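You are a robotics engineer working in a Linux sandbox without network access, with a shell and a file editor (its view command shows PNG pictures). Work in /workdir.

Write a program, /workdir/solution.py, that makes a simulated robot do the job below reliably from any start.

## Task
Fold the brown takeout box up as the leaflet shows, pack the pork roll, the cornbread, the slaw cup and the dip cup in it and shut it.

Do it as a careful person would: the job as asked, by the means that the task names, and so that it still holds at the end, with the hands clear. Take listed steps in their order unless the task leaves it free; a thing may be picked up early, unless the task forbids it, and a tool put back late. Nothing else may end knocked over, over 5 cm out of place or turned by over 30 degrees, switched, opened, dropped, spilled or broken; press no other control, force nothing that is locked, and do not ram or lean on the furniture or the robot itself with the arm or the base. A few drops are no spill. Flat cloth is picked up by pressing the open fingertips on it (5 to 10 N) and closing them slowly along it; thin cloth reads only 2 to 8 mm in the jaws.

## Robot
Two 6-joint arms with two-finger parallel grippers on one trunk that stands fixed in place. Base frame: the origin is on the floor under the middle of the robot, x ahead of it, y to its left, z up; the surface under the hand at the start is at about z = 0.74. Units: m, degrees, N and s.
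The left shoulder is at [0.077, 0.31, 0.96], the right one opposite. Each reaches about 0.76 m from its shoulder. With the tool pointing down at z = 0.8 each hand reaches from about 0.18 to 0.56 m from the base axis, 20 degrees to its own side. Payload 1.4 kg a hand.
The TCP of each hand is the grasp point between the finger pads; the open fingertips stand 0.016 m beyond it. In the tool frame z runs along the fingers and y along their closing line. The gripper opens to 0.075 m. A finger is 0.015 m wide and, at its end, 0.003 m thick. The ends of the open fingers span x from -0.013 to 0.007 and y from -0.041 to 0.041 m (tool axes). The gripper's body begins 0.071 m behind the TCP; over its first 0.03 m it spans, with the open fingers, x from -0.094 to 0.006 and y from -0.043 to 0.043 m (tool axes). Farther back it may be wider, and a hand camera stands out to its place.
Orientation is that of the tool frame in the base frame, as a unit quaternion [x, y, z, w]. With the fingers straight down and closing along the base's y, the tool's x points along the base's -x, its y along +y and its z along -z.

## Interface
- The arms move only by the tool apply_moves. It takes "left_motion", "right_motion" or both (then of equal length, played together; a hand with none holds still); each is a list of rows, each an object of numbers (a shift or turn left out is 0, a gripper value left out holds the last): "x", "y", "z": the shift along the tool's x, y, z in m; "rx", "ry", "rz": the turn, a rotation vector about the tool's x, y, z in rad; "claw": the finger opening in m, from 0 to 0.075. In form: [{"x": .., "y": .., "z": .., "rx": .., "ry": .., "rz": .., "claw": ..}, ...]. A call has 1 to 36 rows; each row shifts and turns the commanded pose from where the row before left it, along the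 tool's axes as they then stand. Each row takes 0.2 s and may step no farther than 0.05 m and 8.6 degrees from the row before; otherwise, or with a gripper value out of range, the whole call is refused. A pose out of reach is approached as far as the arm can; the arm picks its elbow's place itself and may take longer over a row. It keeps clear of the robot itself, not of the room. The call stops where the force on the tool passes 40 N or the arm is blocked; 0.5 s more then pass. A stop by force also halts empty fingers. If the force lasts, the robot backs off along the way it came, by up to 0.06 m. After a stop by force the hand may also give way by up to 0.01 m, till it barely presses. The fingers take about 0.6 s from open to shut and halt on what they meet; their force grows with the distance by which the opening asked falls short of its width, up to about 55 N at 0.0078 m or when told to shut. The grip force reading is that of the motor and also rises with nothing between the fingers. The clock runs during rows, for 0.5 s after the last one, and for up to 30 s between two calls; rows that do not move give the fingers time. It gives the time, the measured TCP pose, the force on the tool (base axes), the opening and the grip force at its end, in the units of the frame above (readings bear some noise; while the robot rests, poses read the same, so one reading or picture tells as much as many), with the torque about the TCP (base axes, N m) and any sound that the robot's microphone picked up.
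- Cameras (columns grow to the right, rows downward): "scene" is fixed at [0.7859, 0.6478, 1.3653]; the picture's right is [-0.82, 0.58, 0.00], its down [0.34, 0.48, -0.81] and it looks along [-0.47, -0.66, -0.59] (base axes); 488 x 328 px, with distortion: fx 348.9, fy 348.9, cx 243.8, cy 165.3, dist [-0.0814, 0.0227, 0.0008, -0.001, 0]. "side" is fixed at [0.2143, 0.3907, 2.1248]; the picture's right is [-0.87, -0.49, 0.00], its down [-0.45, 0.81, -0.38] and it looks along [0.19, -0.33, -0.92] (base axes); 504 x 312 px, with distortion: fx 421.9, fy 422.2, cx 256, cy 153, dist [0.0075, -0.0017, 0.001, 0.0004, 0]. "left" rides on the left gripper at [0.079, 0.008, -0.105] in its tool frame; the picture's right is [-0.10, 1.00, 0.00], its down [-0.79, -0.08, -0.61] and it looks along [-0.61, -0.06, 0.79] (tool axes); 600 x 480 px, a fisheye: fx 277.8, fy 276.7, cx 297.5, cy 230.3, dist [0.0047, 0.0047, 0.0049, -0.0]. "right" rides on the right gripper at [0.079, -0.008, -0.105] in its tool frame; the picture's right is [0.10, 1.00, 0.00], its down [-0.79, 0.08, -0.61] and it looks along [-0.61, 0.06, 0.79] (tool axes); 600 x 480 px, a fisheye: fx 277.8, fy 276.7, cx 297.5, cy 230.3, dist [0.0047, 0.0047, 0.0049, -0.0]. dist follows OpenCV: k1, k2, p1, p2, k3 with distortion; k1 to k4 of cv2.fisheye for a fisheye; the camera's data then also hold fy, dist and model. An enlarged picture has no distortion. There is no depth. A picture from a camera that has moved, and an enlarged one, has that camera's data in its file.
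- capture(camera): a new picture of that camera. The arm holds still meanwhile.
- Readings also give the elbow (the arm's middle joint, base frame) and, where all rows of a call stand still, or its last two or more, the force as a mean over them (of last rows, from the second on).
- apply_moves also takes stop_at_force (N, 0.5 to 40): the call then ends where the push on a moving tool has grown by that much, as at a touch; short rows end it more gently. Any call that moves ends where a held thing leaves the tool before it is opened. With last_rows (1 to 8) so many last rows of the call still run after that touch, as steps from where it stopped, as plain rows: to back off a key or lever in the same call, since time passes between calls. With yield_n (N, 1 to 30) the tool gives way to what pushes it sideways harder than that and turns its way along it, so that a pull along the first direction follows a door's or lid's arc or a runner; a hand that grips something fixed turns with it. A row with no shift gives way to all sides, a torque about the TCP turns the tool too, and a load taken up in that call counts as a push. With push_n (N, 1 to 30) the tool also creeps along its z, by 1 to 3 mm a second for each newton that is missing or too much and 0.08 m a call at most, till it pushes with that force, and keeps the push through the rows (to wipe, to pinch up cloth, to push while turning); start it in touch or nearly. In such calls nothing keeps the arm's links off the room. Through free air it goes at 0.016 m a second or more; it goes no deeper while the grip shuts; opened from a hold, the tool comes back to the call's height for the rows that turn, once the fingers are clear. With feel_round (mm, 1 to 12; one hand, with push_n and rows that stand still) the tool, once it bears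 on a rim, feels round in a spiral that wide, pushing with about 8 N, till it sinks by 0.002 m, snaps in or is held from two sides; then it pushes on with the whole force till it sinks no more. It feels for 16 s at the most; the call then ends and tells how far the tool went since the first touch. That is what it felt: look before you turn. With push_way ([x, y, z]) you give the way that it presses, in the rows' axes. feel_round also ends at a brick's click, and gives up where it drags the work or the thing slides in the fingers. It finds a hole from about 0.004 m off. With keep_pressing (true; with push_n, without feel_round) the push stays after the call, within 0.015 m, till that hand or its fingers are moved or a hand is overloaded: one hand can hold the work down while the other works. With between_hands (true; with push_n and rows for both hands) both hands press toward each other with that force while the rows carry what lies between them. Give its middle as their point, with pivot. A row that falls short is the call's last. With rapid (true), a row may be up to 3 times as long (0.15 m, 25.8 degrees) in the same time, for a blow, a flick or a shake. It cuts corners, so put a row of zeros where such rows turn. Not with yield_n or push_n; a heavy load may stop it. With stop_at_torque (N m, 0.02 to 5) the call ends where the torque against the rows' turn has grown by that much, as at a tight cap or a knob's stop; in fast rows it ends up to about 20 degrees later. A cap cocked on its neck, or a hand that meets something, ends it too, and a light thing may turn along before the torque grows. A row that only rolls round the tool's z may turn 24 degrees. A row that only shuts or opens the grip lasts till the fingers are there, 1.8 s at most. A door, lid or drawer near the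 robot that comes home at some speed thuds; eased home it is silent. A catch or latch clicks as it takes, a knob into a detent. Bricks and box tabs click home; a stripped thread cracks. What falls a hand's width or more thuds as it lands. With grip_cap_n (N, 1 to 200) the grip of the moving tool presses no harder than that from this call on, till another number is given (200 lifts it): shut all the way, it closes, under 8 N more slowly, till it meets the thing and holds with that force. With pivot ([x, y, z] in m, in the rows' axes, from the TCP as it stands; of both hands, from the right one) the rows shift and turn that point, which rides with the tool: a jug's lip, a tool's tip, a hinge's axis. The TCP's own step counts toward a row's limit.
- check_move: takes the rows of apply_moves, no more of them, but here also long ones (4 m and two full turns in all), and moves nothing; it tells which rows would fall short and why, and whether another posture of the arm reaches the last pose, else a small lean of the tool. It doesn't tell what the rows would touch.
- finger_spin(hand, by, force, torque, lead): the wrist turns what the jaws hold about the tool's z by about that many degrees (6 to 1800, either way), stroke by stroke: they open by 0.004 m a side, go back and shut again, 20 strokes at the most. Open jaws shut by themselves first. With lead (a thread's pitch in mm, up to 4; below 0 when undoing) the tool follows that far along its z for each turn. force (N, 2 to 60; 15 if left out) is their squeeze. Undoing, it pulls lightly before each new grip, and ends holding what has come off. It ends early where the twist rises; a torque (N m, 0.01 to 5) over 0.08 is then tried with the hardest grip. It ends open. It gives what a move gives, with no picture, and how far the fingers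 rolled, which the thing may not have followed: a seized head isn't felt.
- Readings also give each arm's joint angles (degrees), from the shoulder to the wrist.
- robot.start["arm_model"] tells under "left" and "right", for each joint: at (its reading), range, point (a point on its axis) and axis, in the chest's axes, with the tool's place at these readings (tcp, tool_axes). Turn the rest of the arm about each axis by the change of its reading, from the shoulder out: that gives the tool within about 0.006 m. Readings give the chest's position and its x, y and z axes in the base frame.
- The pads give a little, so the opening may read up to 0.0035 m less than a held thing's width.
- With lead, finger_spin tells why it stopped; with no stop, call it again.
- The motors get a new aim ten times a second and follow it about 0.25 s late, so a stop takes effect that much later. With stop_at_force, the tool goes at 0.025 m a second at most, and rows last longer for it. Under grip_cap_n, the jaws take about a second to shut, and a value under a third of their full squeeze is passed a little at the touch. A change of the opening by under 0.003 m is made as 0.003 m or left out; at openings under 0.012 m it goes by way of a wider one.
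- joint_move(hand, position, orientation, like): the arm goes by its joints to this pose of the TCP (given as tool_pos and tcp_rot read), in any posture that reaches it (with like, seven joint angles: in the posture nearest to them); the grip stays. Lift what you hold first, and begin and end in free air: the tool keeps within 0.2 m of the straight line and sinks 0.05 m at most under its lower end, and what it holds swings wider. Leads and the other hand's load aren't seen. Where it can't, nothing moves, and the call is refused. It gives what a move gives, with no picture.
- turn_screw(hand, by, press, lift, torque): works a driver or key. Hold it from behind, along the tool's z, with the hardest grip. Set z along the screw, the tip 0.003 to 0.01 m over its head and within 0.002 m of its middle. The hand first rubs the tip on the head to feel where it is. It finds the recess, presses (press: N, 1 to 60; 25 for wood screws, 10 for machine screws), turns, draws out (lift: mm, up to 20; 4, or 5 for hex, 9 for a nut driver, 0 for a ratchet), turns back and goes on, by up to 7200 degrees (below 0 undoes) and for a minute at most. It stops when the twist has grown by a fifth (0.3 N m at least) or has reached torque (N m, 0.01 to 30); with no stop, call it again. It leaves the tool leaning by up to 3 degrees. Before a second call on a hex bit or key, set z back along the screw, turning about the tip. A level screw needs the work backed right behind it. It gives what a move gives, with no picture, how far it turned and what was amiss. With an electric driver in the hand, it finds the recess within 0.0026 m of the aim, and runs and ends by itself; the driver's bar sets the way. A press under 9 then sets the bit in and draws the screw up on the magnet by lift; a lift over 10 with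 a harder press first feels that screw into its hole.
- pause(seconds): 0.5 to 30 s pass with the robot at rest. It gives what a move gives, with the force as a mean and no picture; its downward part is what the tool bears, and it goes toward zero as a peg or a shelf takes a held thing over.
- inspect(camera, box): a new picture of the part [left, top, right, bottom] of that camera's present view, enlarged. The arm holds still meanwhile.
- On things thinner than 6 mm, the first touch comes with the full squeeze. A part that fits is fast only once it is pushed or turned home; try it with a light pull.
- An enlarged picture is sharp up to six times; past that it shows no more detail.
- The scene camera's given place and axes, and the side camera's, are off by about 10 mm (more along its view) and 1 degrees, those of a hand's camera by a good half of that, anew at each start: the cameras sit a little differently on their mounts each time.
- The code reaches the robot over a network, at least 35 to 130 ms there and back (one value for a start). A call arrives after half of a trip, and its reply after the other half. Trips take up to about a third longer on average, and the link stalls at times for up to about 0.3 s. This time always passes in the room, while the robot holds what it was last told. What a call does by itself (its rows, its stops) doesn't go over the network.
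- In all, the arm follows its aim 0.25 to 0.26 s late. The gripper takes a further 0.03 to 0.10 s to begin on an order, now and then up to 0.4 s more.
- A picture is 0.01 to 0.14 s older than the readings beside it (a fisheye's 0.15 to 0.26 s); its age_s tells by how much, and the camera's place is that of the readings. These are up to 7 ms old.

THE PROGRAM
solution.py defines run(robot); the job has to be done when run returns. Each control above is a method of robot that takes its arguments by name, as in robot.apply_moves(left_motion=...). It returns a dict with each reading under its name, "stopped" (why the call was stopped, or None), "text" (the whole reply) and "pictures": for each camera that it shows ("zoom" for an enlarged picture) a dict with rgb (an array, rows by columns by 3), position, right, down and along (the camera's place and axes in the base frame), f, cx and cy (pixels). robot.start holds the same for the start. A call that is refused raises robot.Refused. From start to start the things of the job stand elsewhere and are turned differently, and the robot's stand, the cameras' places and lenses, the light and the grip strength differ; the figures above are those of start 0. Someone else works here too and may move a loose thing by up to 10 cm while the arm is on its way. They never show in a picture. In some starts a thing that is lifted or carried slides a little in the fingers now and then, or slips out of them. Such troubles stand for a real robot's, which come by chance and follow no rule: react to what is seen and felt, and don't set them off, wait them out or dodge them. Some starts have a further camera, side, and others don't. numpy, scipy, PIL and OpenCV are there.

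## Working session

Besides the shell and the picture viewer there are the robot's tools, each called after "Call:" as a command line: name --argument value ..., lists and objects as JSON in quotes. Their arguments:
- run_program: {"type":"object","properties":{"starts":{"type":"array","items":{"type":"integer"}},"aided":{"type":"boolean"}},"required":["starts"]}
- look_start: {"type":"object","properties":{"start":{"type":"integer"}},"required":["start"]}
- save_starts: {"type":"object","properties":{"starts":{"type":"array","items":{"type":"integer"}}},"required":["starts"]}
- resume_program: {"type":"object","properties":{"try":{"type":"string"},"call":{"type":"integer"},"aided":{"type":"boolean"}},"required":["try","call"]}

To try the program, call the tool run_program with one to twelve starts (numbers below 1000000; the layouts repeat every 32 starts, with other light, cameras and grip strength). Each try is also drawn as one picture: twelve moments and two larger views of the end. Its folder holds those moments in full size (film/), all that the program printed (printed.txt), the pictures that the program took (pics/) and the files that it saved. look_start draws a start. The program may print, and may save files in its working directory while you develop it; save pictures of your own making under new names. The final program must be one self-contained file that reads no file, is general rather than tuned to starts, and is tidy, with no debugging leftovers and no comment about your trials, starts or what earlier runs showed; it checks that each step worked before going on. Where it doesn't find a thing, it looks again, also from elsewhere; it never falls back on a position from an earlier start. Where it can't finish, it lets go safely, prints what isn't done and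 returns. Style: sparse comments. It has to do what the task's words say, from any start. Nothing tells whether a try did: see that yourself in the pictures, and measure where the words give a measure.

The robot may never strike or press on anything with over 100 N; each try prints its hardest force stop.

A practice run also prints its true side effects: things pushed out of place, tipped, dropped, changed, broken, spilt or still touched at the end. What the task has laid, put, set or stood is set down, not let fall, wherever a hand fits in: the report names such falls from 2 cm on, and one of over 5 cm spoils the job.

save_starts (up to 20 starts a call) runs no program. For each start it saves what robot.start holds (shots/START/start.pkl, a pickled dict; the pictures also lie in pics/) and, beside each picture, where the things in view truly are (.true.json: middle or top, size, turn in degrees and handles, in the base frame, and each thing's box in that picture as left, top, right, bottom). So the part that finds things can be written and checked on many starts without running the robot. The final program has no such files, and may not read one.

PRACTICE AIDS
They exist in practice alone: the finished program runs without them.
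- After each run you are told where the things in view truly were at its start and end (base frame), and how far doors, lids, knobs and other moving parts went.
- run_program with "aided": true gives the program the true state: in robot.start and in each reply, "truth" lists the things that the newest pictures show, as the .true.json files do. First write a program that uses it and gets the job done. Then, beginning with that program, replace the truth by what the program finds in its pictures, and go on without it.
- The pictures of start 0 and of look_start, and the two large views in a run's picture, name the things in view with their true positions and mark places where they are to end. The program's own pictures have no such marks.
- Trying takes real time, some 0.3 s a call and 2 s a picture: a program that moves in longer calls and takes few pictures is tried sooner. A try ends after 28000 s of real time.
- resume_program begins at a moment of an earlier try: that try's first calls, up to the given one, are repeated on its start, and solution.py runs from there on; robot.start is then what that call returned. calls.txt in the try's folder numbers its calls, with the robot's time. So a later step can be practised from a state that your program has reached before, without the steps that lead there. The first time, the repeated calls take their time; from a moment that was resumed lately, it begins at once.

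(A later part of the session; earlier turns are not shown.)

```bash
cd /workdir && cat src/d_arm.py
```

```text
# Joint offsets, the shoulder's shift and turn, the camera's shift and turn, the fingertip's shift, and the joints' sag.
CAL_SIGMA = np.r_[1, 1.5, 2, 4, 3, 3, [0.012] * 3, [0.008] * 3, 0.008, 0.008, 0.012, [0.02] * 3, 0.002, 0.001, 0.002, 1.5, 1.5, 3, 3]
FRICTION = vec(0.28, 0.62, 0.46, 0.35, 0.35, 0.43)
SHORTFALL = re.compile(r'(left|right) hand out of reach.*?\(row (\d+):.*?short by ([\d.]+) m')
SOUNDS = re.compile(r'heard: (.*)')


class Arm:
    """Poses are the fingertip's place and the tool's axes: raw as read, cmd as commanded, goal as truly wanted."""

    def __init__(self, robot, name):
        self.robot, self.name, self.other = robot, name, None
        self.cal, self.bias, self.going = np.zeros(len(CAL_SIGMA)), np.zeros(6), np.zeros(6)
        self.shift = self.burden = ZERO
        self.read(robot.start)
        self.cmd = self.goal = self.raw
        self.claw, self.adrift, self.watched, self.clicks = self.width, False, None, 0
        p, R = told_pose(robot.start['pictures'][name])
        self.mount = self.raw[1].T @ (p - self.raw[0]), self.raw[1].T @ R

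    def read(self, reply):
        if self.name + '_tool_pos' in reply:
            R = Rot.from_quat(reply[self.name + '_tcp_rot']).as_matrix()
            self.raw = np.array(reply[self.name + '_tool_pos']) + R @ TIP, R
            self.width, self.squeeze = reply[self.name + '_gripper_width'], reply[self.name + '_finger_force']
            self.reply = reply

    def offsets(self, q, cal):
        """How far the joints truly stand from their readings."""
        pts, R = links(self.name, q)
        mass, out = pts[4] - R @ vec(0.04, 0, 0.13), hor(q[..., 0])
        levers = [((mass - p) * way).sum(-1) for p, way in zip(pts, (out, out, out, np.cross(UP, out)))]
        return cal[:6] + np.stack([0 * levers[0], *levers, 0 * levers[0]], -1) * np.r_[0, cal[21:25], 0] / 0.3

    def mounted(self, points, cal):
        s = shoulder(self.name)
        return (points - s) @ expm(cal[9:12]).T + s + cal[6:9] + self.shift

    def pose(self, q, cal=None):
        cal = self.cal if cal is None else cal
        p, R = fk(self.name, q + self.offsets(q, cal))
        return self.mounted(p + R @ cal[18:21], cal), expm(cal[9:12]) @ R

    def body(self, q, width=0.0, shape=body):
        centres, radii = shape(self.name, q + self.offsets(q, self.cal), width)
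        return np.float32(self.mounted(centres, self.cal)), radii

    def solve(self, tip, R):
        """Joint readings that put the fingertip there, and the degrees left to the nearest limit."""
        cal, B, s = self.cal, expm(self.cal[9:12]), shoulder(self.name)
        q, reach = ik(self.name, (tip - cal[6:9] - self.shift - s) @ B + s - B.T @ R @ cal[18:21], B.T @ R)
        q = q - self.offsets(q - cal[:6], cal)
        return q, np.minimum(slack(q), reach * 600)

    def joints(self, tip, R):
        return self.solve(tip, R)[0]

    def lens(self, cal):
        p, R = self.mount
        return p + R @ cal[12:15] - cal[18:21], R @ expm(cal[15:18])

    def camera(self, q, cal=None):
        cal = self.cal if cal is None else cal
        (p, R), (eye, axes) = self.pose(q, cal), self.lens(cal)
        return p + R @ eye, R @ axes

    def tip_pixel(self, picture, y, cal, back=0.0):
        eye, axes = self.lens(cal)
        return project(picture, (vec(0.0055, y, -back) - eye) @ axes)

    @property
    def q(self):
        return ik(self.name, *self.raw)[0]

    @property
    def pos(self):
        return self.pose(self.q)[0]

    def target(self, tip, R, force=ZERO, torque=ZERO, going=0):
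        """What to command so that the soft joints get there and push with this force."""
        q = self.joints(tip, R)
        twist = jacobian(self.name, q).T @ np.r_[force + self.burden, torque]
        return fk(self.name, q + self.bias + going * FRICTION + np.degrees(twist / GAINS))

    def bearable(self, tip, R, force):
        """The share of this force under which the tool still counts as following."""
        return min(1.0, 0.085 / max(norm(self.target(tip, R, force)[0] - self.target(tip, R)[0]), 1e-6))

    def targets(self, way):
        q, found = self.joints(*self.goal), []
        for point in way:
            q, before = self.joints(point.tip, point.R), q
            self.going = np.clip(self.going + wrap(q - before) / 0.25, -1, 1)
            found.append(self.target(*point[:4], self.going))
        self.goal = way[-1][:2]
        return [self.cmd] + found

    def path(self, way, **options):
        play({self: way}, **options)

    def go(self, tip, R=None, **options):
        self.path([Point(tip, self.goal[1] if R is None else R)], **options)

    def grip(self, claw, cap):
        self.path([Point(*self.goal, claw=claw, rows=2)], grip_cap_n=cap)

    def check(self, within):
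        if norm(self.pos - self.goal[0]) > within:
            raise Failed(f'something is in the way of the {self.name} hand')

    def settle(self, times=2):
        for _ in range(times):
            p, R = self.pose(self.q)
            if norm(self.goal[0] - p) < 0.0015 and norm(logm(self.goal[1] @ R.T)) < 0.015:
                break
            error = wrap(self.joints(*self.goal) - self.q)
            back = (error * self.going < 0) & (np.abs(error) > 0.1)
            self.bias = np.clip(self.bias + 0.9 * error * ~back, -2, 2)
            self.going = np.where(back, np.sign(error), self.going)
            self.go(*self.goal)

    def take_stock(self):
        self.goal = self.pose(self.q)

    def resync(self):
        """In free air, makes the commanded pose known again after a call that ended early."""
        p, R = self.cmd = self.raw
        try:
            self.read(self.robot.joint_move(hand=self.name, position=list(p - R @ TIP), orientation=list(Rot.from_matrix(R).as_quat()),
                                            like=list(self.reply[self.name + '_joint angles'])))
            self.adrift = False
        except self.robot.Refused:
            pass
        self.take_stock()


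Point = namedtuple('Point', 'tip R force torque claw rows', defaults=(ZERO, ZERO, None, 1))


def blend(a, b, share):
    return a[0] + (b[0] - a[0]) * share, a[1] @ expm(logm(a[1].T @ b[1]) * share)


def row(a, b):
    return np.r_[a[1].T @ (b[0] - a[0] - (b[1] - a[1]) @ TIP), logm(a[1].T @ b[1])]


def apart(a, b):
    return norm(row(a, b) * [1, 1, 1, 0.12, 0.12, 0.12])


def send(poses, claws, options):
    """Commands the poses row by row; tells why that was stopped, if it was."""
    arms = list(poses)
    for first in range(0, len(claws[arms[0]]), 36):
        rows = range(first, min(first + 36, len(claws[arms[0]])))
        motions = {arm.name + '_motion': [dict(zip(('x', 'y', 'z', 'rx', 'ry', 'rz'), row(*poses[arm][i:i + 2]).tolist()), **claws[arm][i]) for i in rows]
                   for arm in arms}
        reply = arms[0].robot.apply_moves(**motions, **options)
        short = {name: (first + int(number), float(by)) for name, number, by in SHORTFALL.findall(reply['text'])}
        last = min([number for number, _ in short.values()] + [rows.stop])
        arms[0].clicks += ''.join(SOUNDS.findall(reply['text'])[:1]).count('click')
        for arm in arms[0], arms[0].other:
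            arm.read(reply)
        for arm in arms:
            a, b = poses[arm][last - 1:last + 1]
            arm.cmd, arm.watched = arm.raw if reply['stopped'] else b, None
            if arm.name in short and not reply['stopped']:
                arm.cmd = blend(a, b, max(0, 1 - short[arm.name][1] / (norm(b[0] - a[0]) + 1e-6)))
            arm.adrift |= bool(reply['stopped']) or arm.name in short
        if reply['stopped'] or short:
            return reply['stopped']
    return None


def play(ways, step=0.03, turn=7.5, slips=3, **options):
    """Takes one or both hands through their points at the same moments. It goes on so many times after card has slipped from the fingers."""
    arms = list(ways)
    targets = {arm: arm.targets(ways[arm]) for arm in arms}
    poses, claws = {arm: [arm.cmd] for arm in arms}, {arm: [] for arm in arms}
    for k in range(len(ways[arms[0]])):
        legs = [row(*targets[arm][k:k + 2]) for arm in arms]
        count = int(max(max(norm(leg[:3]) / step + 1, np.degrees(norm(leg[3:])) / turn + 1, ways[arm][k].rows) for leg, arm in zip(legs, arms)))
        for arm in arms:
            claw = ways[arm][k].claw
            arm.claw = arm.claw if claw is None else float(claw)
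            poses[arm] += [blend(*targets[arm][k:k + 2], (i + 1) / count) for i in range(count)]
            claws[arm] += [{} if claw is None else {'claw': arm.claw}] + [{}] * (count - 1)
    stopped = send(poses, claws, options)
    if stopped and slips and 'left the tool' in stopped:
        k = np.argmin([apart(arms[0].pose(arms[0].q), point) for point in ways[arms[0]]])
        play({arm: way[k:] for arm, way in ways.items()}, step, turn, slips - 1, **options)
    elif stopped or max(apart(arm.cmd, poses[arm][-1]) for arm in arms) > 0.025:
        raise Failed(f'the {arms[0].name} arm was held up ({stopped or "out of reach"})')


def calibrate(arms, box, views, tips, pictures):
    """Fits each arm's errors, and the blank's pose, to the cameras' places over the blank and to the fingertips' pixels."""
    start, count = box.pose, len(CAL_SIGMA)

    def residuals(x):
        box.set(*(start + x[:3] * [0.02, 0.02, 3]))
        out = [x]
        for i, arm in enumerate(arms):
            cal, tip = x[3 + i * count:3 + (i + 1) * count] * CAL_SIGMA, -arm.mount[0] @ arm.mount[1]
            q, eyes, axes = (np.array(part) for part in zip(*views[arm]))
            p, R = arm.camera(q, cal)
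            out += [(p + R @ tip - box.w(eyes + axes @ tip)).ravel() / 0.0008, logm(R @ np.swapaxes(box.R @ axes, 1, 2)).ravel() / 0.004]
            out += [(arm.tip_pixel(pictures[arm.name], y, cal) - uv) / 0.3 for y, *uv in tips[arm]]
        return np.concatenate(out)

    x = least_squares(residuals, np.zeros(3 + count * len(arms)), max_nfev=6).x
    x = least_squares(residuals, x, loss='soft_l1', f_scale=2, max_nfev=10).x
    for i, arm in enumerate(arms):
        arm.cal = x[3 + i * count:3 + (i + 1) * count] * CAL_SIGMA
    return np.median(np.abs(residuals(x)[len(x):]))
```

```bash
cd /workdir && cat src/e_plan.py
```

```text
Option = namedtuple('Option', 'merit arm sweep R entry balls')
Pair = namedtuple('Pair', 'merit option spot grip')
Plan = namedtuple('Plan', 'merit arm how')
NO_PLAN = Plan(-np.inf, None, None)
CHAIN = 'front', 'top', 'inner'
FRONT_EARS, BACK_EARS = ('far front ear', 'near front ear'), ('far back ear', 'near back ear')


def postures(name, tip, tilts=(0, 10, 20, 30, 40, 50), step=20):
    """Tool axes all round, as seen from the shoulder."""
    az = azimuth(tip - shoulder(name))
    grid = np.array([(a, t, r) for t in tilts for a in np.arange(-180, 180, 360 / max(1, round(t * 0.6))) for r in range(-180, 180, step)], float)
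    return rz(az + grid[:, 0]) @ ry(-grid[:, 1]) @ rz(grid[:, 2] - grid[:, 0]) @ np.diag([-1.0, 1, -1])


def room(arm, q, box, things, touched=(), width=0.0):
    """Least distance from the arm to the table, the trunk, the things and the card that it isn't to touch."""
    C, r = arm.body(q, width)
    fingers, rest = (C[..., :FINGERS, :], r[:FINGERS]), (C[..., FINGERS:, :], r[FINGERS:])
    return np.min([slab_gap(*fingers, box.slabs(touched) + things), slab_gap(*rest, box.slabs() + things + TRUNK),
                   (C[..., 32:, 2] - r[32:]).min(-1) - TABLE - CARD], 0)


def guarded(arm, q, width=0.0):
    """Room to the trunk as the robot's own guard reckons it from the asked angles."""
    return slab_gap(*coarse(*body(arm.name, q, width)), TRUNK) - 0.006


def cloud(arm, q, asked, width=0.0):
    """All the room that the arm takes at these joint angles, as one set of balls."""
    parts = [coarse(*arm.body(np.reshape(q, (-1, 6)), width)), coarse(*body(arm.name, np.reshape(asked, (-1, 6)), width))]
    centres = np.concatenate([part[0] for part in parts])
    return centres.reshape(-1, 3), np.tile(parts[0][1], len(centres))


def merit(lee, gap):
    return np.minimum(np.minimum(lee / 14, gap / 0.012), 1)


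def rate(arm, moments, things):
    """Merit of each posture along moments of (tips, axes, force, box, panels that may be touched, opening)."""
    lee, angles = 99, []
    for tips, Rs, force, *_ in moments:
        q, left = arm.solve(tips, Rs)
        angles.append((q, loaded(arm.name, q, force)))
        lee = np.minimum(lee, np.minimum(left, slack(angles[-1][1]) + 3))
    gap = np.where(lee > 5, 1.0, -1.0)
    for (q, asked), (*_, box, touched, width) in zip(angles, moments):
        ok = gap > 0.002
        if ok.any():
            gap[ok] = np.min([gap[ok], room(arm, q[ok], box, things, touched, width), guarded(arm, asked[ok], width)], 0)
    return merit(lee, gap)


def route(arm, q0, q1, box, things, other, width):
    """Joint angles along a free way from q0 to q1."""
    def margin(q):
        return np.min([room(arm, q, box, things, (), width) / 0.025, guarded(arm, q, width) / 0.015, slack(q) / 5,
                       ball_gap(*coarse(*body(arm.name, q, width)), *other) / 0.04, (arm.pose(q)[0][..., 2] - TABLE) / 0.03], 0)

    def along(corners, n):
        f = (np.arange(1, n + 1) / n)[:, None]
        legs = corners[..., :-1, None, :] * (1 - f) + corners[..., 1:, None, :] * f
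        return legs.reshape(*corners.shape[:-2], -1, 6)

    def cost(corners):
        return np.abs(np.diff(corners, axis=-2) * [1.6, 1.6, 1.2, 1, 1, 1]).max(-1).sum(-1)

    need = min(1.0, 0.85 * margin(np.array([q0, q1])).min())
    best = -np.inf, None
    for spread in (0, 8, 16, 30):
        n = 120 if spread else 1
        shift = RANDOM.normal(size=(n, 1, 6)) * [0.7, 0.7, 0.7, 1.5, 1.5, 2] + [0, -0.8, 0, 0.8, 0, 0]
        vias = q0 + (q1 - q0) * np.sort(RANDOM.uniform(size=(n, 2, 1)), 1) + spread * (shift + 0.4 * RANDOM.normal(size=(n, 2, 6)))
        ways = np.concatenate([np.tile(q0, (n, 1, 1)), vias, np.tile(q1, (n, 1, 1))], 1)
        ways = ways[np.argsort(cost(ways))]
        rough = margin(along(ways, 3)).min(-1)
        for i in np.argsort(-np.minimum(rough, need), kind='stable')[:8]:
            m = margin(along(ways[i], 14)).min()
            if m > best[0]:
                best = m, ways[i]
            if m >= need:
                return along(ways[i], 14)
    if best[0] < min(0.4, need - 0.2):
        raise Failed(f'no free way for the {arm.name} arm')
    return along(best[1], 14)


def thin(arm, way):
    """Poses along the way, one row apart."""
    tips, Rs = fk(arm.name, way)
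    turn = np.degrees(np.arccos(np.clip((np.einsum('nij,nij->n', Rs[1:], Rs[:-1]) - 1) / 2, -1, 1)))
    done = np.r_[0, np.cumsum(np.maximum(norm(np.diff(tips, axis=0)) / 0.04, turn / 7.5) + 1e-9)]
    marks = np.linspace(0, done[-1], int(done[-1]) + 2)[1:]
    return list(zip(*arm.pose(np.stack([np.interp(marks, done, j) for j in way.T], 1))))


def finger_edges():
    depth = np.arange(0, 60, 2.0)
    half = np.interp(depth, (0, 28, 68), (2, 6.5, 23.5))
    return np.array([(x, s * h, -d) for d, h in zip(depth, half) for x in (6, -7 - 0.93 * d) for s in (1, -1)]) / 1000


EDGES = finger_edges()


def standoff(slab, P, away, Rs, edges=EDGES):
    """How far from P the shut fingers must stand to just touch the slab."""
    middle, R, half = slab
    Q = np.moveaxis((P[..., None, :] - middle + edges @ np.swapaxes(Rs, -1, -2)) @ R, -1, 0)
    v = away @ R + 1e-9
    ends = [(-q / k - abs(h / k), -q / k + abs(h / k)) for q, k, h in zip(Q, v, half)]
    enter, leave = np.max([e[0] for e in ends], 0), np.min([e[1] for e in ends], 0)
    return np.where(leave > enter, leave, -0.03).max(-1)


class Touch:
    """One moment of a push on a panel's outer face, with a thrust toward its hinge."""

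    def __init__(self, box, name, radius, along, force, thrust=0.0, width=0.0, lead=0.0):
        self.box, self.name, self.radius, self.width, self.thrust, self.lead = box, name, radius, width, thrust, lead
        O, M = box.hinge(name)
        self.P = O + M @ vec(radius, along, 0)
        self.away = unit(vec(*-M[:2, 2], max(-M[2, 2], 0)))
        self.force = M @ vec(-thrust, 0, force)
        self.turn = expm(unit(np.cross(UP, self.away)) * np.radians(lead))

    def level(self, Rs):
        return self.P + UP * np.maximum(0, TABLE + 0.0015 + lowest(Rs) - self.P[2])[..., None]

    def tips(self, Rs):
        P = self.level(Rs)
        return P + self.away * standoff(self.box.slab(self.name), P, self.away, Rs)[..., None]

    def flaw(self, Rs, tips):
        """Loss of merit where the fingers bear too near the hinge or far above their tips."""
        further, P = self.box.bent({self.name: self.box.angles[self.name] + 12}), self.level(Rs)
        d = (tips - P) @ self.away
        if self.lead:
            return 15 * (d - standoff(self.box.slab(self.name), P, self.away, Rs, EDGES[:20])) + 6 * np.abs(d)
        lever = (d - standoff(further.slab(self.name), P, self.away, Rs)) / np.radians(12)
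        return 6 * np.abs(d) + (0 if self.thrust else np.maximum(0, 1 - lever / self.radius / 0.7))


class Sweep:
    """Shut fingers carry a panel through its touches."""

    def __init__(self, touches, touched=()):
        self.touches, self.touched = touches, touched or (touches[0].name,)

    def postures(self, hand, middle):
        return postures(hand, middle, (0, 10, 20, 30, 40))

    def options(self, arm, things, count):
        """The best unlike postures, each with the place to come from and the balls that the arm sweeps."""
        first, middle = self.touches[0], self.touches[len(self.touches) // 2].P
        Rs = self.postures(arm.name, middle)
        Rs = Rs[arm.solve(middle, self.touches[len(self.touches) // 2].turn @ Rs)[1] > 3]
        if not len(Rs):
            return []
        axes = [t.turn @ Rs for t in self.touches]
        tips = [t.tips(R) for t, R in zip(self.touches, axes)]
        entry = tips[0] + first.away * 0.012 - axes[0][..., 2] * 0.045
        moments = [(entry, axes[0], ZERO, first.box, (), first.width), (tips[0] + first.away * 0.012, axes[0], ZERO, first.box, self.touched, first.width)]
        moments += [(tip, R, t.force, t.box, self.touched, t.width) for tip, R, t in zip(tips, axes, self.touches)]
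        flaws = [t.flaw(R, tip) for tip, R, t in zip(tips, axes, self.touches)]
        score = rate(arm, moments, things) - np.max(flaws[1:], 0) - 0.1 * (1 + axes[0][:, 2, 2])
        out = []
        for i in np.argsort(-score):
            if score[i] < 0.2 or len(out) == count:
                break
            if all(np.trace(Rs[i].T @ o.R) < 2.8 for o in out):
                picks = [moments[k] for k in (0, 2, len(moments) // 2, -3, -1)]
                qs = [arm.joints(m[0][i], m[1][i]) for m in picks]
                out.append(Option(score[i], arm, self, Rs[i], entry[i], cloud(arm, qs[1::2], [loaded(arm.name, q, m[2]) for q, m in zip(qs, picks)])))
        return out


def choices(arm, sweeps, things, count):
    return sorted((option for sweep in sweeps for option in sweep.options(arm, things, count)), key=lambda o: -o.merit)


class Straddle(Touch):
    """A touch by the inner one of the open fingers, with the other outside the front wall."""

    def outward(self, Rs):
        return Rs[..., 1] * np.sign(Rs[..., 1] @ -self.box.R[:, 1])[..., None] * self.width / 2

    def tips(self, Rs):
        return super().tips(Rs) + self.outward(Rs)

    def flaw(self, Rs, tips):
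        return 0 * tips[:, 0]


class Saddle(Straddle):
    """The fingers astride the upright front wall, the inner tip that far inside it and below its top."""

    def __init__(self, box, along, inside, below, width, load):
        slope = np.degrees(np.arctan2(below + 0.005, inside - 0.005))
        super().__init__(box.bent({'front': 90, 'top': 80, 'inner': min(100, 10 + slope)}), 'inner', 0.03, along, 0, 0, width)
        O, M = self.box.hinge('front')
        self.P, self.force = O + M @ vec(span('front') - below, along, inside), -UP * load

    def tips(self, Rs):
        return self.P + UP * lowest(Rs)[..., None] + self.outward(Rs)


class Rollover(Sweep):
    """One finger carries the front wall up and the inner wall over; the other closes on the wall from outside."""

    def __init__(self, box, along):
        now = [box.angles[n] for n in CHAIN]
        overlap = span('top') * sind(min(sum(now), 55))
        touches = []
        for front in [0] + [a for a in (8, 22, 38, 55, 72, 90) if a > now[0]]:
            state = np.maximum((front, 27, 4), now) if front else now
            radius = span('inner') - overlap / sind(min(sum(state), 55))
            touches.append(Straddle(box.bent(dict(zip(CHAIN, state))), 'inner', radius, along, 1.5 * (front > 0), 0.8, 0, 35))
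        again = (((55, 22, 2), 32, 0, 0, 30), ((45, 22, 2), 20, 0, 0, 30), ((62, 24, 3), 20, 0, 1, 25), ((78, 26, 4), 21, 30, 2, 15), ((90, 35, 6), 23, 52, 3.5, 5))
        for state, radius, width, force, lead in again:
            touches.append(Straddle(box.bent(dict(zip(CHAIN, state))), 'inner', radius / 1000, along, force, 0, width / 1000, lead))
        if now[1] + now[2] > 100:
            touches = []
        sinking = ((27, -19, 52, 3), (32, -5, 46, 6), (32, 8, 38, 9), (30, 22, 35, 9), (29, 35, 34, 8))
        touches += [Saddle(box, along, inside / 1000, below / 1000, width / 1000, load) for inside, below, width, load in sinking]
        self.clamp = Saddle(box, along, 0.0085, 0.035, 0.01, 0)
        super().__init__(touches, CHAIN + FRONT_EARS)

    def postures(self, hand, middle):
        yaw, roll, pitch = combos((-8, 0, 8, 172, 180, 188), (-8, 0, 8), np.arange(-40, 41, 8.0))
        return self.touches[0].box.R @ rx(roll) @ ry(pitch) @ rz(yaw) @ frame(-UP, vec(1, 0, 0))


class Grip:
    """One moment at which the fingers hold a panel by its faces and turn with it."""

    def __init__(self, box, name, spot, start, swivel):
        O, M = box.hinge(name)
        turn = M @ start.hinge(name)[1].T
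        self.box, self.name, self.force, self.width = box, name, ZERO, 0.03 if box is start else 0.012
        self.P, self.away, self.turn = O + M @ spot, M[:, 0], expm(-swivel * (logm(turn) @ M[:, 2]) * M[:, 2]) @ turn

    def tips(self, Rs):
        return self.P + 0 * Rs[..., 0]

    def flaw(self, Rs, tips):
        return 0 * tips[:, 0]


class Haul(Sweep):
    def __init__(self, boxes, name, spot, touched, swivel):
        super().__init__([Grip(box, name, spot, boxes[0], swivel) for box in boxes], touched)
        self.spot = spot

    def postures(self, hand, middle):
        pitch, flip = combos(np.arange(-63, 64, 7.0), (1, -1))
        first = self.touches[0]
        return first.box.hinge(first.name)[1] @ rz(pitch) @ frame(vec(-1, 0, 0), np.multiply.outer(flip, vec(0, 1, 0)))


def pin_options(arm, spots, boxes, things, load, pull):
    """Poses in which shut fingers can hold the card down: merit, tips, axes and balls."""
    Rs = [postures(arm.name, spot, step=30) for spot in spots]
    tips = np.concatenate([spot + UP * lowest(R)[:, None] for spot, R in zip(spots, Rs)])
    Rs = np.concatenate(Rs)
    force = pull - UP * load
    score = rate(arm, [(tips - Rs[..., 2] * 0.04, Rs, ZERO, boxes[0], (), 0)] + [(tips, Rs, force, b, (), 0) for b in boxes], things)
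    tips, Rs, score = tips[score > 0.3], Rs[score > 0.3], score[score > 0.3]
    q = arm.joints(tips, Rs)
    asked = loaded(arm.name, q, force)
    lag = norm(fk(arm.name, asked)[0] - fk(arm.name, q)[0])
    score = score - 2 * lag - 20 * np.maximum(0, lag - 0.08)
    keep = np.argsort(-score)[:900]
    centres, radii = coarse(*body(arm.name, np.stack([q, asked], 1)[keep]))
    return score[keep], tips[keep], Rs[keep], centres, radii


def crowding(gap):
    return np.minimum(0, gap / 0.045 - 1) * 1.2


def plan_pair(arms, sweeps, spots, load, things):
    """Plans, the best first, for one hand to sweep while the other holds the card down."""
    plans, best = [], -1
    touches = sweeps[0].touches
    boxes = [touches[k].box for k in (0, len(touches) // 2, -1)]
    pull = capped(-max((t.force * [1, 1, 0] for t in touches), key=norm), 0.45 * load)
    for arm in arms:
        options = [o for o in choices(arm, sweeps, things, 12)[:16] if o.merit > best] if best < 0.7 and spots else []
        if not options:
            continue
        held, tips, Rs, centres, radii = pin_options(arm.other, spots, boxes, things, load, pull)
        for option in options if len(held) else []:
            twist = np.max([np.abs(np.cross(t.P - tips, t.force)[:, 2]) for t in option.sweep.touches], 0)
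            total = np.minimum(held, option.merit) + 0.2 * (held + option.merit - 2) - 0.6 * twist
            if total.max() < best - 0.1:
                continue
            bound = total + crowding(ball_gap(*bulk(centres[:, 1], radii), *bulk(*option.balls)))
            order, top = np.argsort(-bound), None
            for part in np.split(order[:240], range(20, min(240, len(order)), 20)):
                if top and bound[part[0]] < max(top.merit + 0.02, best - 0.1):
                    break
                both = total[part] + crowding(ball_gap(centres[part], radii, *option.balls).min(-1))
                k = np.argmax(both)
                if not top or both[k] > top.merit:
< truncated lines 309-445 >
...ge(86, 67, rest, 0.001, 0, 0.3)]
        touches += [cage(86, 67, rest + (108 - rest) * f, 0, 4 * f) for f in (0.35, 0.7, 1)] + [cage(86, lid, 108, 0, 4, 0.5) for lid in (72, 78)]
        touches += [Cage(box.bent({'back': 88, 'lid': lid + 2, 'flap': 93}), along, 0.045, lid + 5, WIDE, 0, press) for lid, press in ((79, 1), (84, 3), (91, 7))]
        super().__init__(touches, ('flap', 'lid') + CHAIN)

    def postures(self, hand, middle):
        pitch, flip = combos(np.arange(-40, 41, 8.0), (1, -1))
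        return rx(pitch) @ frame(UP, np.multiply.outer(flip, vec(0, 1, 0)))


class Stop(Touch):
    """Shut fingers pressed on the table against the foot of the back wall."""

    def __init__(self, box, along, force):
        super().__init__(box.bent({'back': 86, 'lid': 71}), 'back', 0.003, along, 0)
        self.force = force

    def flaw(self, Rs, tips):
        return 6 * np.abs((tips - self.P) @ self.away)


def plan_shut(arms, box, things):
    """One hand carries the lid over and then stands behind the box while the other tucks the flap in."""
    def clearest(options, clouds, tuck):
        scores = [option.merit + crowding(ball_gap(*balls, *tuck.balls)) for option, balls in zip(options, clouds)]
        return max(scores), options[np.argmax(scores)]

    best, forces = NO_PLAN, (ZERO, -UP * 8, -UP * 8 - box.R[:, 1] * 3)
    backing = [Sweep([Stop(box, along, force) for force in forces], ('back',) + BACK_EARS) for along in (-0.03, 0, 0.03)]
    for arm in arms:
        presses = choices(arm, [lid_sweep(box, along) for along in (-0.05, 0, 0.05)], things, 8) if best.merit < 0.7 else []
        tucks = choices(arm.other, [Tuck(box, along) for along in (-0.04, 0, 0.04)], things, 6) if presses else []
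        stops = choices(arm, backing, things, 6) if tucks else []
        ends = [arm.joints(o.sweep.touches[-1].tips(o.R), o.R) for o in presses]
        ends = [cloud(arm, q, q) for q in ends]
        for tuck in tucks if stops else []:
            (pressing, press), (stopping, stop) = clearest(presses, ends, tuck), clearest(stops, [o.balls for o in stops], tuck)
            total = min(tuck.merit, pressing, stopping) + 0.1 * (tuck.merit + pressing + stopping - 3)
            if total > best.merit:
                best = Plan(total, arm, (press, tuck, stop))
    return best


def ear_sweep(box, name, lead):
    side = np.sign(box.hinge(name)[1][2, 1])
    angles = np.linspace(box.angles[name], 150, 8)
    return Sweep([Touch(box.bent({name: a}), name, 0.044, -side * 0.012, np.interp(a - angles[0], (0, 30, 150), (0, 0.5, 0.8)), lead=lead) for a in angles])


def upright_sweep(box, name, along):
    angles = np.linspace(box.angles[name], 98, 4)
    return Sweep([Touch(box.bent({name: a}), name, 0.04, along, force) for a, force in zip(angles, (0, 1, 1.5, 2))])


def pair_job(box, name):
    """The sweeps that would fold this panel, the spots at which the card can be held down meanwhile, and the force for that."""
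    def spots(xs, ys):
        return list(box.w(np.c_[(*combos(xs, ys, CARD),)]))

    if name in ('near', 'far'):
        sweep = upright_sweep if max(box.angles[f'{name} {end} ear'] for end in ('front', 'back')) > 40 else wall_sweep
        return [sweep(box, name, a) for a in (-0.03, 0, 0.03)], spots((-0.04, 0.04), (-0.17, -0.13, -0.06, 0, 0.13, 0.2)), 10
    if name in FRONT_EARS + BACK_EARS:
        return [ear_sweep(box, name, lead) for lead in (12, 1)], spots((-0.05, 0.05), (-0.18, -0.12, -0.05, 0.05, 0.12, 0.2)), 8
    if name == 'top':
        return [Rollover(box, a) for a in (-0.02, 0, 0.02)], spots((-0.05, 0, 0.05), (0, 0.03, 0.06)), 10
    if name == 'back':
        boxes = [box] + [box.bent({'back': a, 'lid': a / 10}) for a in (10, 20, 32, 45, 58) if a > box.angles['back'] + 3]
        hauls = [Haul(boxes, wing, vec(0.028, side * a, 0), (wing,), 0.8) for wing, side in (('near wing', 1), ('far wing', -1)) for a in (-0.03, -0.01)]
        return hauls, spots((-0.05, -0.025, 0.025, 0.05), (0.01,)) + spots((-0.078, 0.078), (0.025,)), 10
    top, ys = (108, (0.17, 0.2, 0.23)) if name == 'flap' else (165, (0.17, 0.2, 0.23, 0.27))
    return [tuck_sweep(box, name, a, top) for a in (-0.02, 0, 0.02)], spots((-0.04, 0, 0.04), ys), 12


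LOW, HIGH = 0.02, 0.075


def stations(food, goal, turn):
    """The food at short steps along its way."""
    shares = np.linspace(0, 1, 3 + int(norm(goal.c - food.c) / 0.025))
    return [Food(food.name, *(food.c + (goal.c - food.c) * share)[:2], food.yaw + turn * share) for share in shares]


def heights(arm, stops, tip, R, box, things):
    """How high the food is carried at each stop: low wherever that is free."""
    q = arm.joints(np.array([at.w(tip) for at in stops]) + UP * LOW, np.array([at.R for at in stops]) @ R)
    free = slab_gap(np.array([at.balls()[0] for at in stops]) + UP * LOW, stops[0].balls()[1], box.slabs() + things) > 0.012
    free = np.r_[True, free & (room(arm, q, box, things, (), stops[0].loose) > 0.008), True]
    return np.where(free[:-2] & free[1:-1] & free[2:], LOW, HIGH)


def plan_carry(arms, food, goals, box, things):
    """The hand that best takes the food to one of the goals, with its grip in the food's frame, that goal and the turn on the way."""
    tips, Rs, flaws = food.grips()

    def merits(arm, at, kinds, width):
        P, Q = at.w(tips[:, kinds]).reshape(-1, 3), (at.R @ Rs[:, kinds]).reshape(-1, 3, 3)
        score = rate(arm, [(P + UP * z, Q, ZERO, box, (), width) for z in (0, 0.025, 0.05)], things).reshape(len(tips), -1)
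        return np.where(score > 0.3, score, -np.inf)

    best = NO_PLAN
    for arm in arms:
        take = merits(arm, food, slice(None), food.wide)
        kinds = [k for k in np.argsort(flaws - take.max(0))[:30] if take[:, k].max() - flaws[k] > best.merit]
        for rank, goal in enumerate(goals if kinds else []):
            turns = goal.yaw - food.yaw + food.turns() - food.turns()[:, None]
            swing = azimuth(goal.c - shoulder(arm.name)) - azimuth(food.c - shoulder(arm.name))
            both = np.minimum(take[:, None, kinds], merits(arm, goal, kinds, food.loose)) - flaws[kinds] - np.abs(wrap(turns - swing))[..., None] / 900 - rank / 40
            for i, j, k in zip(*np.unravel_index(np.argsort(-both, None)[:12], both.shape)):
                if both[i, j, k] <= best.merit:
                    break
                tip, R, turn = tips[i, kinds[k]], Rs[i, kinds[k]], swing + wrap(turns[i, j] - swing)
                stops = stations(food, goal, turn)
                P = np.array([at.w(tip) for at in stops]) + np.outer(heights(arm, stops, tip, R, box, things), UP)
                if rate(arm, [(P, np.array([at.R for at in stops]) @ R, ZERO, box, (), food.loose)], things).min() > 0.3:
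                    best = Plan(both[i, j, k], arm, (tip, R, goal, turn))
    return best


def in_view(arm, q, lens, P):
    """Which of the points the hand's camera sees past the hand."""
    eye, axes = arm.camera(q)
    uv = project(lens, (P - eye[:, None]) @ axes) - [lens['cx'], lens['cy']]
    return (norm(uv) < lens['f']) & (uv[..., 1] > 15 - lens['cy']) & (uv[..., 1] < np.maximum(10, np.abs(uv[..., 0]) - 110))


def plan_rest(arm, lens, target, box, things, eyes, other):
    """Where the arm can wait with its camera on the target, out of the fixed cameras' views and of the other arm's way."""
    x, y, z, roll = combos(np.arange(0.2, 0.56, 0.07), np.arange(-0.04, 0.6, 0.07) * SIDE[arm.name], (0.89, 0.95, 1.01, 1.07), np.arange(0, 360, 30))
    tips = np.c_[x, y, z]
    q, lee = arm.solve(tips, frame(target - tips, vec(1, 0.01, 0)) @ rz(roll) @ ry(8))
    q, tips, lee = q[lee > 6], tips[lee > 6], lee[lee > 6]
    P = np.r_[box.rim()[::12], target + hor(np.arange(0, 360, 30)) * 0.1]
    P = P[norm(P - target) < 0.2]
    centres, radii = bulk(*arm.body(q, WIDE, screen))
    score = merit(lee, np.minimum(room(arm, q, box, things, (), WIDE), guarded(arm, q, WIDE)) / 4) * 2 + 2 * crowding(ball_gap(centres, radii, *other) / 2.2)
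    for eye in eyes:
        offsets = centres - np.float32(eye)
        score -= 1.5 * (offsets @ np.float32(unit(P - eye).T) > np.sqrt(norm(offsets) ** 2 - radii ** 2)[..., None]).any(1).mean(1)
    score += in_view(arm, q, lens, P).mean(1) - 1.5 * np.abs(norm(tips - target) - 0.25) - np.abs(q - arm.q).max(1) / 400
    return q[np.argmax(score - 4 * np.maximum(0, 0.16 - SIDE[arm.name] * (tips - target)[:, 1]))]


def plan_views(arm, lens, box, things, count):
    """Unlike postures from which the hand's camera sees much of the blank's outline; from the first ones, card lies behind the fingertips."""
    qs = []
    for spot in box.w([(0, y, 0) for y in (-0.12, -0.04, 0.04, 0.12, 0.2)]):
        Rs = postures(arm.name, spot, (0, 15, 30, 45))
        for back in (0.13, 0.18, 0.24):
            q, lee = arm.solve(spot - Rs @ vec(RANDOM.uniform(-0.6, 0), 0, 1) * back, Rs)
            qs.append(q[lee > 10])
    q = np.concatenate(qs)
    q = q[in_view(arm, q, lens, box.contour(box.c + 100 * UP)[0][::4]).mean(1) > 0.45]
    q = q[(room(arm, q, box, things, (), WIDE) > 0.03) & (guarded(arm, q, WIDE) > 0.03)]
    if len(q) < count:
        raise Failed(f'the {arm.name} hand can\'t look at the blank')
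    (tip, R), eye = arm.pose(q), arm.camera(q)[0]
    rays = tip - eye + R[..., 1] * vec(-0.06, 0.06)[:, None, None]
    hits = np.abs(box.b(eye + rays * ((TABLE - eye[:, 2]) / rays[..., 2])[..., None]) - [0, 0.08, 0])
    backed = ((hits[..., 0] < np.where(hits[..., 1] < 0.2, 0.13, 0.08)) & (hits[..., 1] < 0.24)).sum(0)
    scaled, picks = q / [20, 20, 30, 40, 35, 60], []
    unlike = norm(scaled - scaled.mean(0))
    for k in range(count):
        picks.append(np.argmax(unlike + 10 * backed * (k < 3)))
        unlike = np.min([norm(scaled - scaled[i]) for i in picks], 0)
    tour = [arm.q]
    while picks:
        tour.append(q[picks.pop(np.argmin(np.abs(q[picks] - tour[-1]).max(1)))])
    return tour[1:]


# For each step: the oval of places that suit its hinge, the angle that a nip must give first, the angle that is enough, and where it comes to rest.
Step = namedtuple('Step', 'middle radii nip enough rest')
STEPS = {
    'near': Step((0.34, -0.05), (0.1, 0.22), 13, 84, 89),
    'far': Step((0.45, -0.08), (0.15, 0.22), 13, 84, 89),
    'far front ear': Step((0.43, 0.03), (0.1, 0.25), 0, 72, 85),
    'near front ear': Step((0.36, 0.05), (0.14, 0.22), 0, 72, 85),
    'far back ear': Step((0.43, -0.14), (0.14, 0.22), 0, 72, 85),
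    'near back ear': Step((0.36, -0.1), (0.085, 0.27), 0, 72, 85),
    'top': Step((0.42, 0.07), (0.11, 0.22), 21, 0, 81),
    'pack': Step((0.4, 0.02), (0.1, 0.15), 0, 0, 0),
    'far wing': Step((0.4, -0.14), (0.13, 0.17), 13, 90, 95),
    'near wing': Step((0.32, -0.08), (0.08, 0.17), 13, 90, 95),
    'flap': Step((0.36, -0.18), (0.11, 0.19), 13, 58, 66),
    'back': Step((0.35, -0.1), (0.11, 0.22), 0, 14, 18),
    'shut': Step((0.41, 0.07), (0.1, 0.17), 0, 0, 0),
}
LOCKED = {'front': 90, 'top': 81, 'inner': 98} | dict.fromkeys(FRONT_EARS, 90)


def outcome(step):
    return LOCKED if step == 'top' else {step: STEPS[step].rest} if step in PANELS else {}


def claim(step, box):
    """The slabs that the box, and the fingers that work on it, take up on the table."""
    if step not in PANELS or not STEPS[step].nip:
        return box.shape()
    O, M = box.bent({step: 0}).hinge(step)
    return box.shape() + [(O + M[:, 0] * span(step), M, vec(0.035, 0.04, 0.02))]


def site(step, box, poses, leaflet, table, foods):
    """For each pose of the box: how far it is from suiting the step, the room left to what can't be moved, and the room to each food."""
    origin, turns, places = box.moved((0, 0, 0)), np.float32(rz(-poses[:, 2])), np.float32(poses * [1, 1, 0])[:, None]
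    rule, fixed = STEPS[step], leaflet.slabs()

    def placed(P):
        return np.float32(np.reshape(P, (-1, 3))) @ turns + places

    O, M = origin.bent({step: 0}).hinge(step) if step in PANELS else (origin.c, None)
    rim = origin.rim()[::4]
    moving = CARRIES[OWNER[::4], NAMES.index({'pack': 'front', 'shut': 'back'}.get(step, step))]
    raised = np.r_[rim[moving], rim[rim[:, 2] > TABLE + 0.04]] * [1, 1, 0] + UP * 0.82
    gaps = [slab_gap(placed(rim), 0.015, fixed), slab_gap(placed(O), 0.11 if rule.nip else 0.06, fixed), slab_gap(placed(raised), 0.01, TRUNK[:1]),
            table.inside(placed(origin.w(PANELS['base'][3]))).min(-1) + (0.02 if step == 'shut' else -0.005)]
    if rule.nip:
        gaps.append(table.inside(placed(O + M[:, 0] * 0.071))[:, 0])
    rooms = [slab_gap((np.float32(food.balls()[0]) - places) @ turns.transpose(0, 2, 1), food.balls()[1], claim(step, origin)) for food in foods]
    far = np.hypot(norm((placed(O)[:, 0, :2] - rule.middle) / rule.radii), (step == 'shut') * wrap(poses[:, 2] - 175) / 40)
    return far, np.min(gaps, 0), np.reshape(rooms, (-1, len(poses)))


MOVE, ROOMY = 0.6, 0.022


def itinerary(steps, box, leaflet, table, foods):
    """Poses for the box, and for each step the box as it then stands and the cost of doing that step and the later ones from each pose."""
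    yaws = table.yaw + np.arange(-24, max(25, wrap(181 - table.yaw)), 8)
    poses = np.r_[[box.pose], np.c_[(*combos(np.arange(0.25, 0.58, 0.02), np.arange(-0.33, 0.26, 0.02), yaws),)]]
    poses = poses[np.r_[True, site('pack', box, poses[1:], leaflet, table, [])[1] > -0.12]]
    boxes = [box]
    for step in steps[:-1]:
        boxes.append(boxes[-1].bent(outcome(step)))
    costs, later = [], 0
    for k in reversed(range(len(steps))):
        far, gap, rooms = site(steps[k], boxes[k], poses, leaflet, table, foods if 'pack' in steps[k:] else [])
        cost = later + far ** 2 * 0.5 + 10 * np.maximum(0, far - 0.9) + 200 * np.maximum(0, 0.008 - gap) + 0.5 * ramp(-rooms, -0.035, -ROOMY).sum(0)
        costs.insert(0, cost + np.abs(wrap(poses[:, 2] - table.yaw)) / 300)
        later = np.minimum(costs[0], costs[0].min() + MOVE)
    return poses, boxes, costs


def shelves(food, claimed, things, table):
    """Free places for the food within easy reach, the nearest first."""
    x, y, yaw = combos(np.arange(0.2, 0.72, 0.015), np.arange(-0.45, 0.6, 0.015), food.yaw + vec(0, 45, 90, 135) if food.long else food.yaw)
    places = np.c_[x, y, TABLE + 0 * x]
    centres, radii = food.balls()
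    centres = np.float32(food.b(centres) @ rz(-yaw) + places[:, None])
    gap = np.min([table.inside(centres).min(-1) - 0.035, slab_gap(centres, radii, claimed) - ROOMY - 0.005, slab_gap(centres, radii, things) - 0.025,
                  slab_gap(centres, radii, TRUNK) - 0.06], 0)
    reach = np.min([norm((places - shoulder(name))[:, :2]) for name in SIDE], 0)
    cost = norm(places - food.c) + 3 * np.maximum(0, reach - 0.52) + 8 * np.maximum(0, 0.02 - gap) + np.abs(yaw - food.yaw) / 3000
    found = []
    for i in np.argsort(cost):
        if gap[i] > 0 and len(found) < 6 and all(norm(places[i] - other.c) > 0.05 for other in found):
            found.append(Food(food.name, x[i], y[i], yaw[i]))
    return found
```

```bash
cd /workdir && sed -n 305,448p src/e_plan.py
```

```text
                    break
                both = total[part] + crowding(ball_gap(centres[part], radii, *option.balls).min(-1))
                k = np.argmax(both)
                if not top or both[k] > top.merit:
                    top = Pair(both[k], option, tips[part[k]], Rs[part[k]])
            plans.append(top)
            best = max(best, top.merit)
    return sorted(plans, key=lambda p: -p.merit)


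class Bite:
    """One finger stands inside the crease while the other takes the panel from outside and rolls it up about the first."""

    def __init__(self, box, name, along, pitch, flip, top):
        O, self.M = box.bent({name: 0}).hinge(name)
        self.box, self.name, self.top, self.length = box, name, top, span(name)
        self.behind = 0.009 if name == 'top' else 0.011
        self.foot = O + self.M @ vec(-self.behind, 0, CARD / 2) + np.multiply.outer(along, self.M[:, 1])
        self.stance = rx(pitch) @ frame(-UP, np.multiply.outer(flip, vec(0, 1, 0)))
        self.corner = np.where(pitch * flip < 0, 0.005, -0.006) * np.minimum(1, np.abs(pitch) / 5)

    def point(self, roll, width, lift=0.0, down=0.0, inward=0.0, share=0.0, twist=0.0, **more):
        R = self.M @ ry(-roll) @ self.stance
        across = self.M @ ry(-roll) @ vec(width / 2 + 0.001, 0, 0)
        corner = R[..., 0] * self.corner[..., None]
        force = self.M @ vec(-inward, 0, -down)
        torque = np.cross(corner + across * (2 * share - 1), force) - self.M[:, 1] * twist
        return Point(self.foot + UP * lift + across - corner, R, force, torque, **more)

    def slip(self, arm, roll):
        """How far the inner finger stands from its place."""
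        return (arm.pos - self.point(roll, arm.width).tip) * [1, 1, 0]

    def width(self, roll, angle):
        return self.behind * cosd(roll) + self.length * max(0, cosd(angle - roll)) + CARD / 2

    def moments(self):
        box, name, angle = self.box, self.name, self.box.angles[self.name]
        poses = [(-2, WIDE, 0.02 + self.length * sind(angle), 0), (-2, WIDE, 0, 12), (0, self.width(0, 90), 0, 12),
                 (self.top / 2, 0.06, 0, 12), (self.top, WIDE, 0, 10), (self.top, self.width(self.top, 130), 0, 12)]
        return [(*self.point(*pose)[:3], box, [name] + [n for n in PANELS if PANELS[n][0] == name], pose[1]) for pose in poses]


def plan_bite(arms, box, name, things):
    along, pitch, flip = combos(vec(-1, 0, 1) * (0.04 if name in ('near', 'far') else 0.02), np.arange(-40, 41, 8.0), (1, -1))
    best = NO_PLAN
    for arm in arms:
        for top in (40, 34, 28):
            score = rate(arm, Bite(box, name, along, pitch, flip, top).moments(), things) - np.abs(pitch) / 150 - np.abs(along) + top / 50 - 0.8
            i = np.argmax(score)
            if score[i] > best.merit:
                best = Plan(score[i], arm, Bite(box, name, along[i], pitch[i], flip[i], top))
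    return best


def between(box, goal, share):
    return Box(*(box.c + (goal.c - box.c) * share)[:2], box.yaw + wrap(goal.yaw - box.yaw) * share, box.angles)


def plan_drag(arms, box, goal, table, things, load):
    """The hand, and the spot and axes in the box's frame, with which the open fingers can drag the card to the goal."""
    yaw, pitch = combos(np.arange(0, 360, 15.0), np.arange(-40, 41, 10.0))
    stances = rz(yaw) @ ry(pitch) @ frame(-UP, vec(1, 0, 0))
    spots = [vec(0, y, CARD) for y in (0, 0.05, 0.12, 0.2) if min(table.inside(b.w(0, y, 0)) for b in (box, goal)) > 0.05]
    best = NO_PLAN
    for arm in arms:
        for spot in spots:
            force = unit(goal.w(spot) - box.w(spot)) * load * 0.55 - UP * load
            moments = []
            for share, lift, f in ((0, 0.05, ZERO), (0, 0, force), (0.5, 0, force), (1, 0, force), (1, 0.05, ZERO)):
                b = between(box, goal, share)
                moments.append((b.w(spot) + UP * (lift + lowest(b.R @ stances))[:, None], b.R @ stances, f, b, (), WIDE))
            score = rate(arm, moments, things) - np.abs(pitch) / 200 - norm(spot[:2] - vec(0, 0.05))
            i = np.argmax(score)
            if score[i] > best.merit:
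                best = Plan(score[i], arm, (spot, stances[i]))
    return best


def plan_haul(arms, box, goal, things):
    """How a hand can pull the box to the goal by its locked front wall."""
    boxes = [between(box, goal, share) for share in np.linspace(0, 1, 5)]
    hauls = [Haul(boxes, 'front', vec(0.028, along, 0.003), CHAIN + FRONT_EARS, 0) for along in (0, 0.025, -0.025)]
    plans = [Plan(o.merit - abs(o.sweep.spot[1]) * 6, arm, o) for arm in arms for o in choices(arm, hauls, things, 1)]
    return max(plans, key=lambda p: p.merit, default=NO_PLAN)


def wall_sweep(box, name, along, press=16):
    start, length = box.angles[name], span(name)
    angles = np.linspace(start, 136, max(4, int((136 - start) / 14)))
    touches = [Touch(box.bent({name: a}), name, length - np.interp(a, (15, 25, 45, 100, 125), (0.05, 0.032, 0.019, 0.015, 0.01)), along,
                     np.interp(a - start, (0, 15, 100), (0.5, 1.2, 2.5)), np.interp(a, (30, 65), (3, 0))) for a in angles]
    return Sweep(touches + [Touch(box.bent({name: 146}), name, length - 0.01, along, press)])


def tuck_sweep(box, name, along, top):
    start, length = box.angles[name], span(name)
    angles = np.r_[np.arange(start, 55, 12), np.linspace(max(65, start), top, int((top - 35) / 17))]
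    return Sweep([Touch(box.bent({name: a}), name, length - np.interp(a, (15, 25, 45, 100), (0.042, 0.03, 0.017, 0.013)), along,
                        np.interp(a - start, (0, 15, 100), (0.5, 1.2, 3.5)), np.interp(a, (30, 65), (4.5, 0))) for a in angles])


def lid_touch(box, back, lid, along):
    total = back + lid
    radius = span('lid') - 0.025 / sind(np.clip(total, 20, 65)) - np.interp(lid, (20, 66), (0, 0.035))
    return Touch(box.bent({'back': back, 'lid': lid}), 'lid', radius, along, 1, np.interp(total, (100, 130), (0, -0.5)), lead=np.interp(total, (60, 110), (25, 0.1)))


def lid_sweep(box, along):
    now = box.angles['back'], box.angles['lid']
    states = [now] + [(a, max(now[1], a / 10)) for a in [*np.arange(now[0] + 12, 84, 13), 89]] + [(90, a) for a in (25, 40, 55) if a > now[1] + 4] + [(90, 67)]
    return Sweep([lid_touch(box, *state, along) for state in states], ('lid', 'flap'))


class Cage:
    """One of the open fingers on the lid, that far behind its front edge, and the other before the flap."""

    def __init__(self, box, along, behind, slant, width, push=0.0, press=0.0):
        O, M = box.bent({'flap': 0}).hinge('flap')
        self.box, self.name, self.width, self.thrust = box, 'flap', width, 0
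        self.P = O + M @ vec(sind(slant) * width / 2 - behind, along, cosd(slant) * width / 2 - CARD / 2)
        self.away, self.force, self.inward = -M[:, 2], M @ vec(-push, 0, press), -M[:, 0]
        self.turn = M @ ry(slant - 90)

    def tips(self, Rs):
        return self.P - self.turn[:, 2] * jut(Rs, self.turn[:, 2])[..., None]

    def flaw(self, Rs, tips):
        return 0 * tips[:, 0]


class Tuck(Sweep):
    def __init__(self, box, along):
        rest, width = box.angles['flap'], 0.054

        def cage(back, lid, flap, spare, push, press=0.0):
            slant = np.degrees(np.arccos((0.029 * sind(flap) + CARD / 2) / width))
            behind = width * sind(slant) - 0.029 * cosd(flap) - CARD / 2 - spare
            return Cage(box.bent({'back': back, 'lid': lid + 90 - back, 'flap': flap}), along, behind, slant, width, push, press)

        touches = [cage(90, 67, rest, 0.005, 0), cage(86, 67, rest, 0.001, 0, 0.3)]
        touches += [cage(86, 67, rest + (108 - rest) * f, 0, 4 * f) for f in (0.35, 0.7, 1)] + [cage(86, lid, 108, 0, 4, 0.5) for lid in (72, 78)]
        touches += [Cage(box.bent({'back': 88, 'lid': lid + 2, 'flap': 93}), along, 0.045, lid + 5, WIDE, 0, press) for lid, press in ((79, 1), (84, 3), (91, 7))]
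        super().__init__(touches, ('flap', 'lid') + CHAIN)
```

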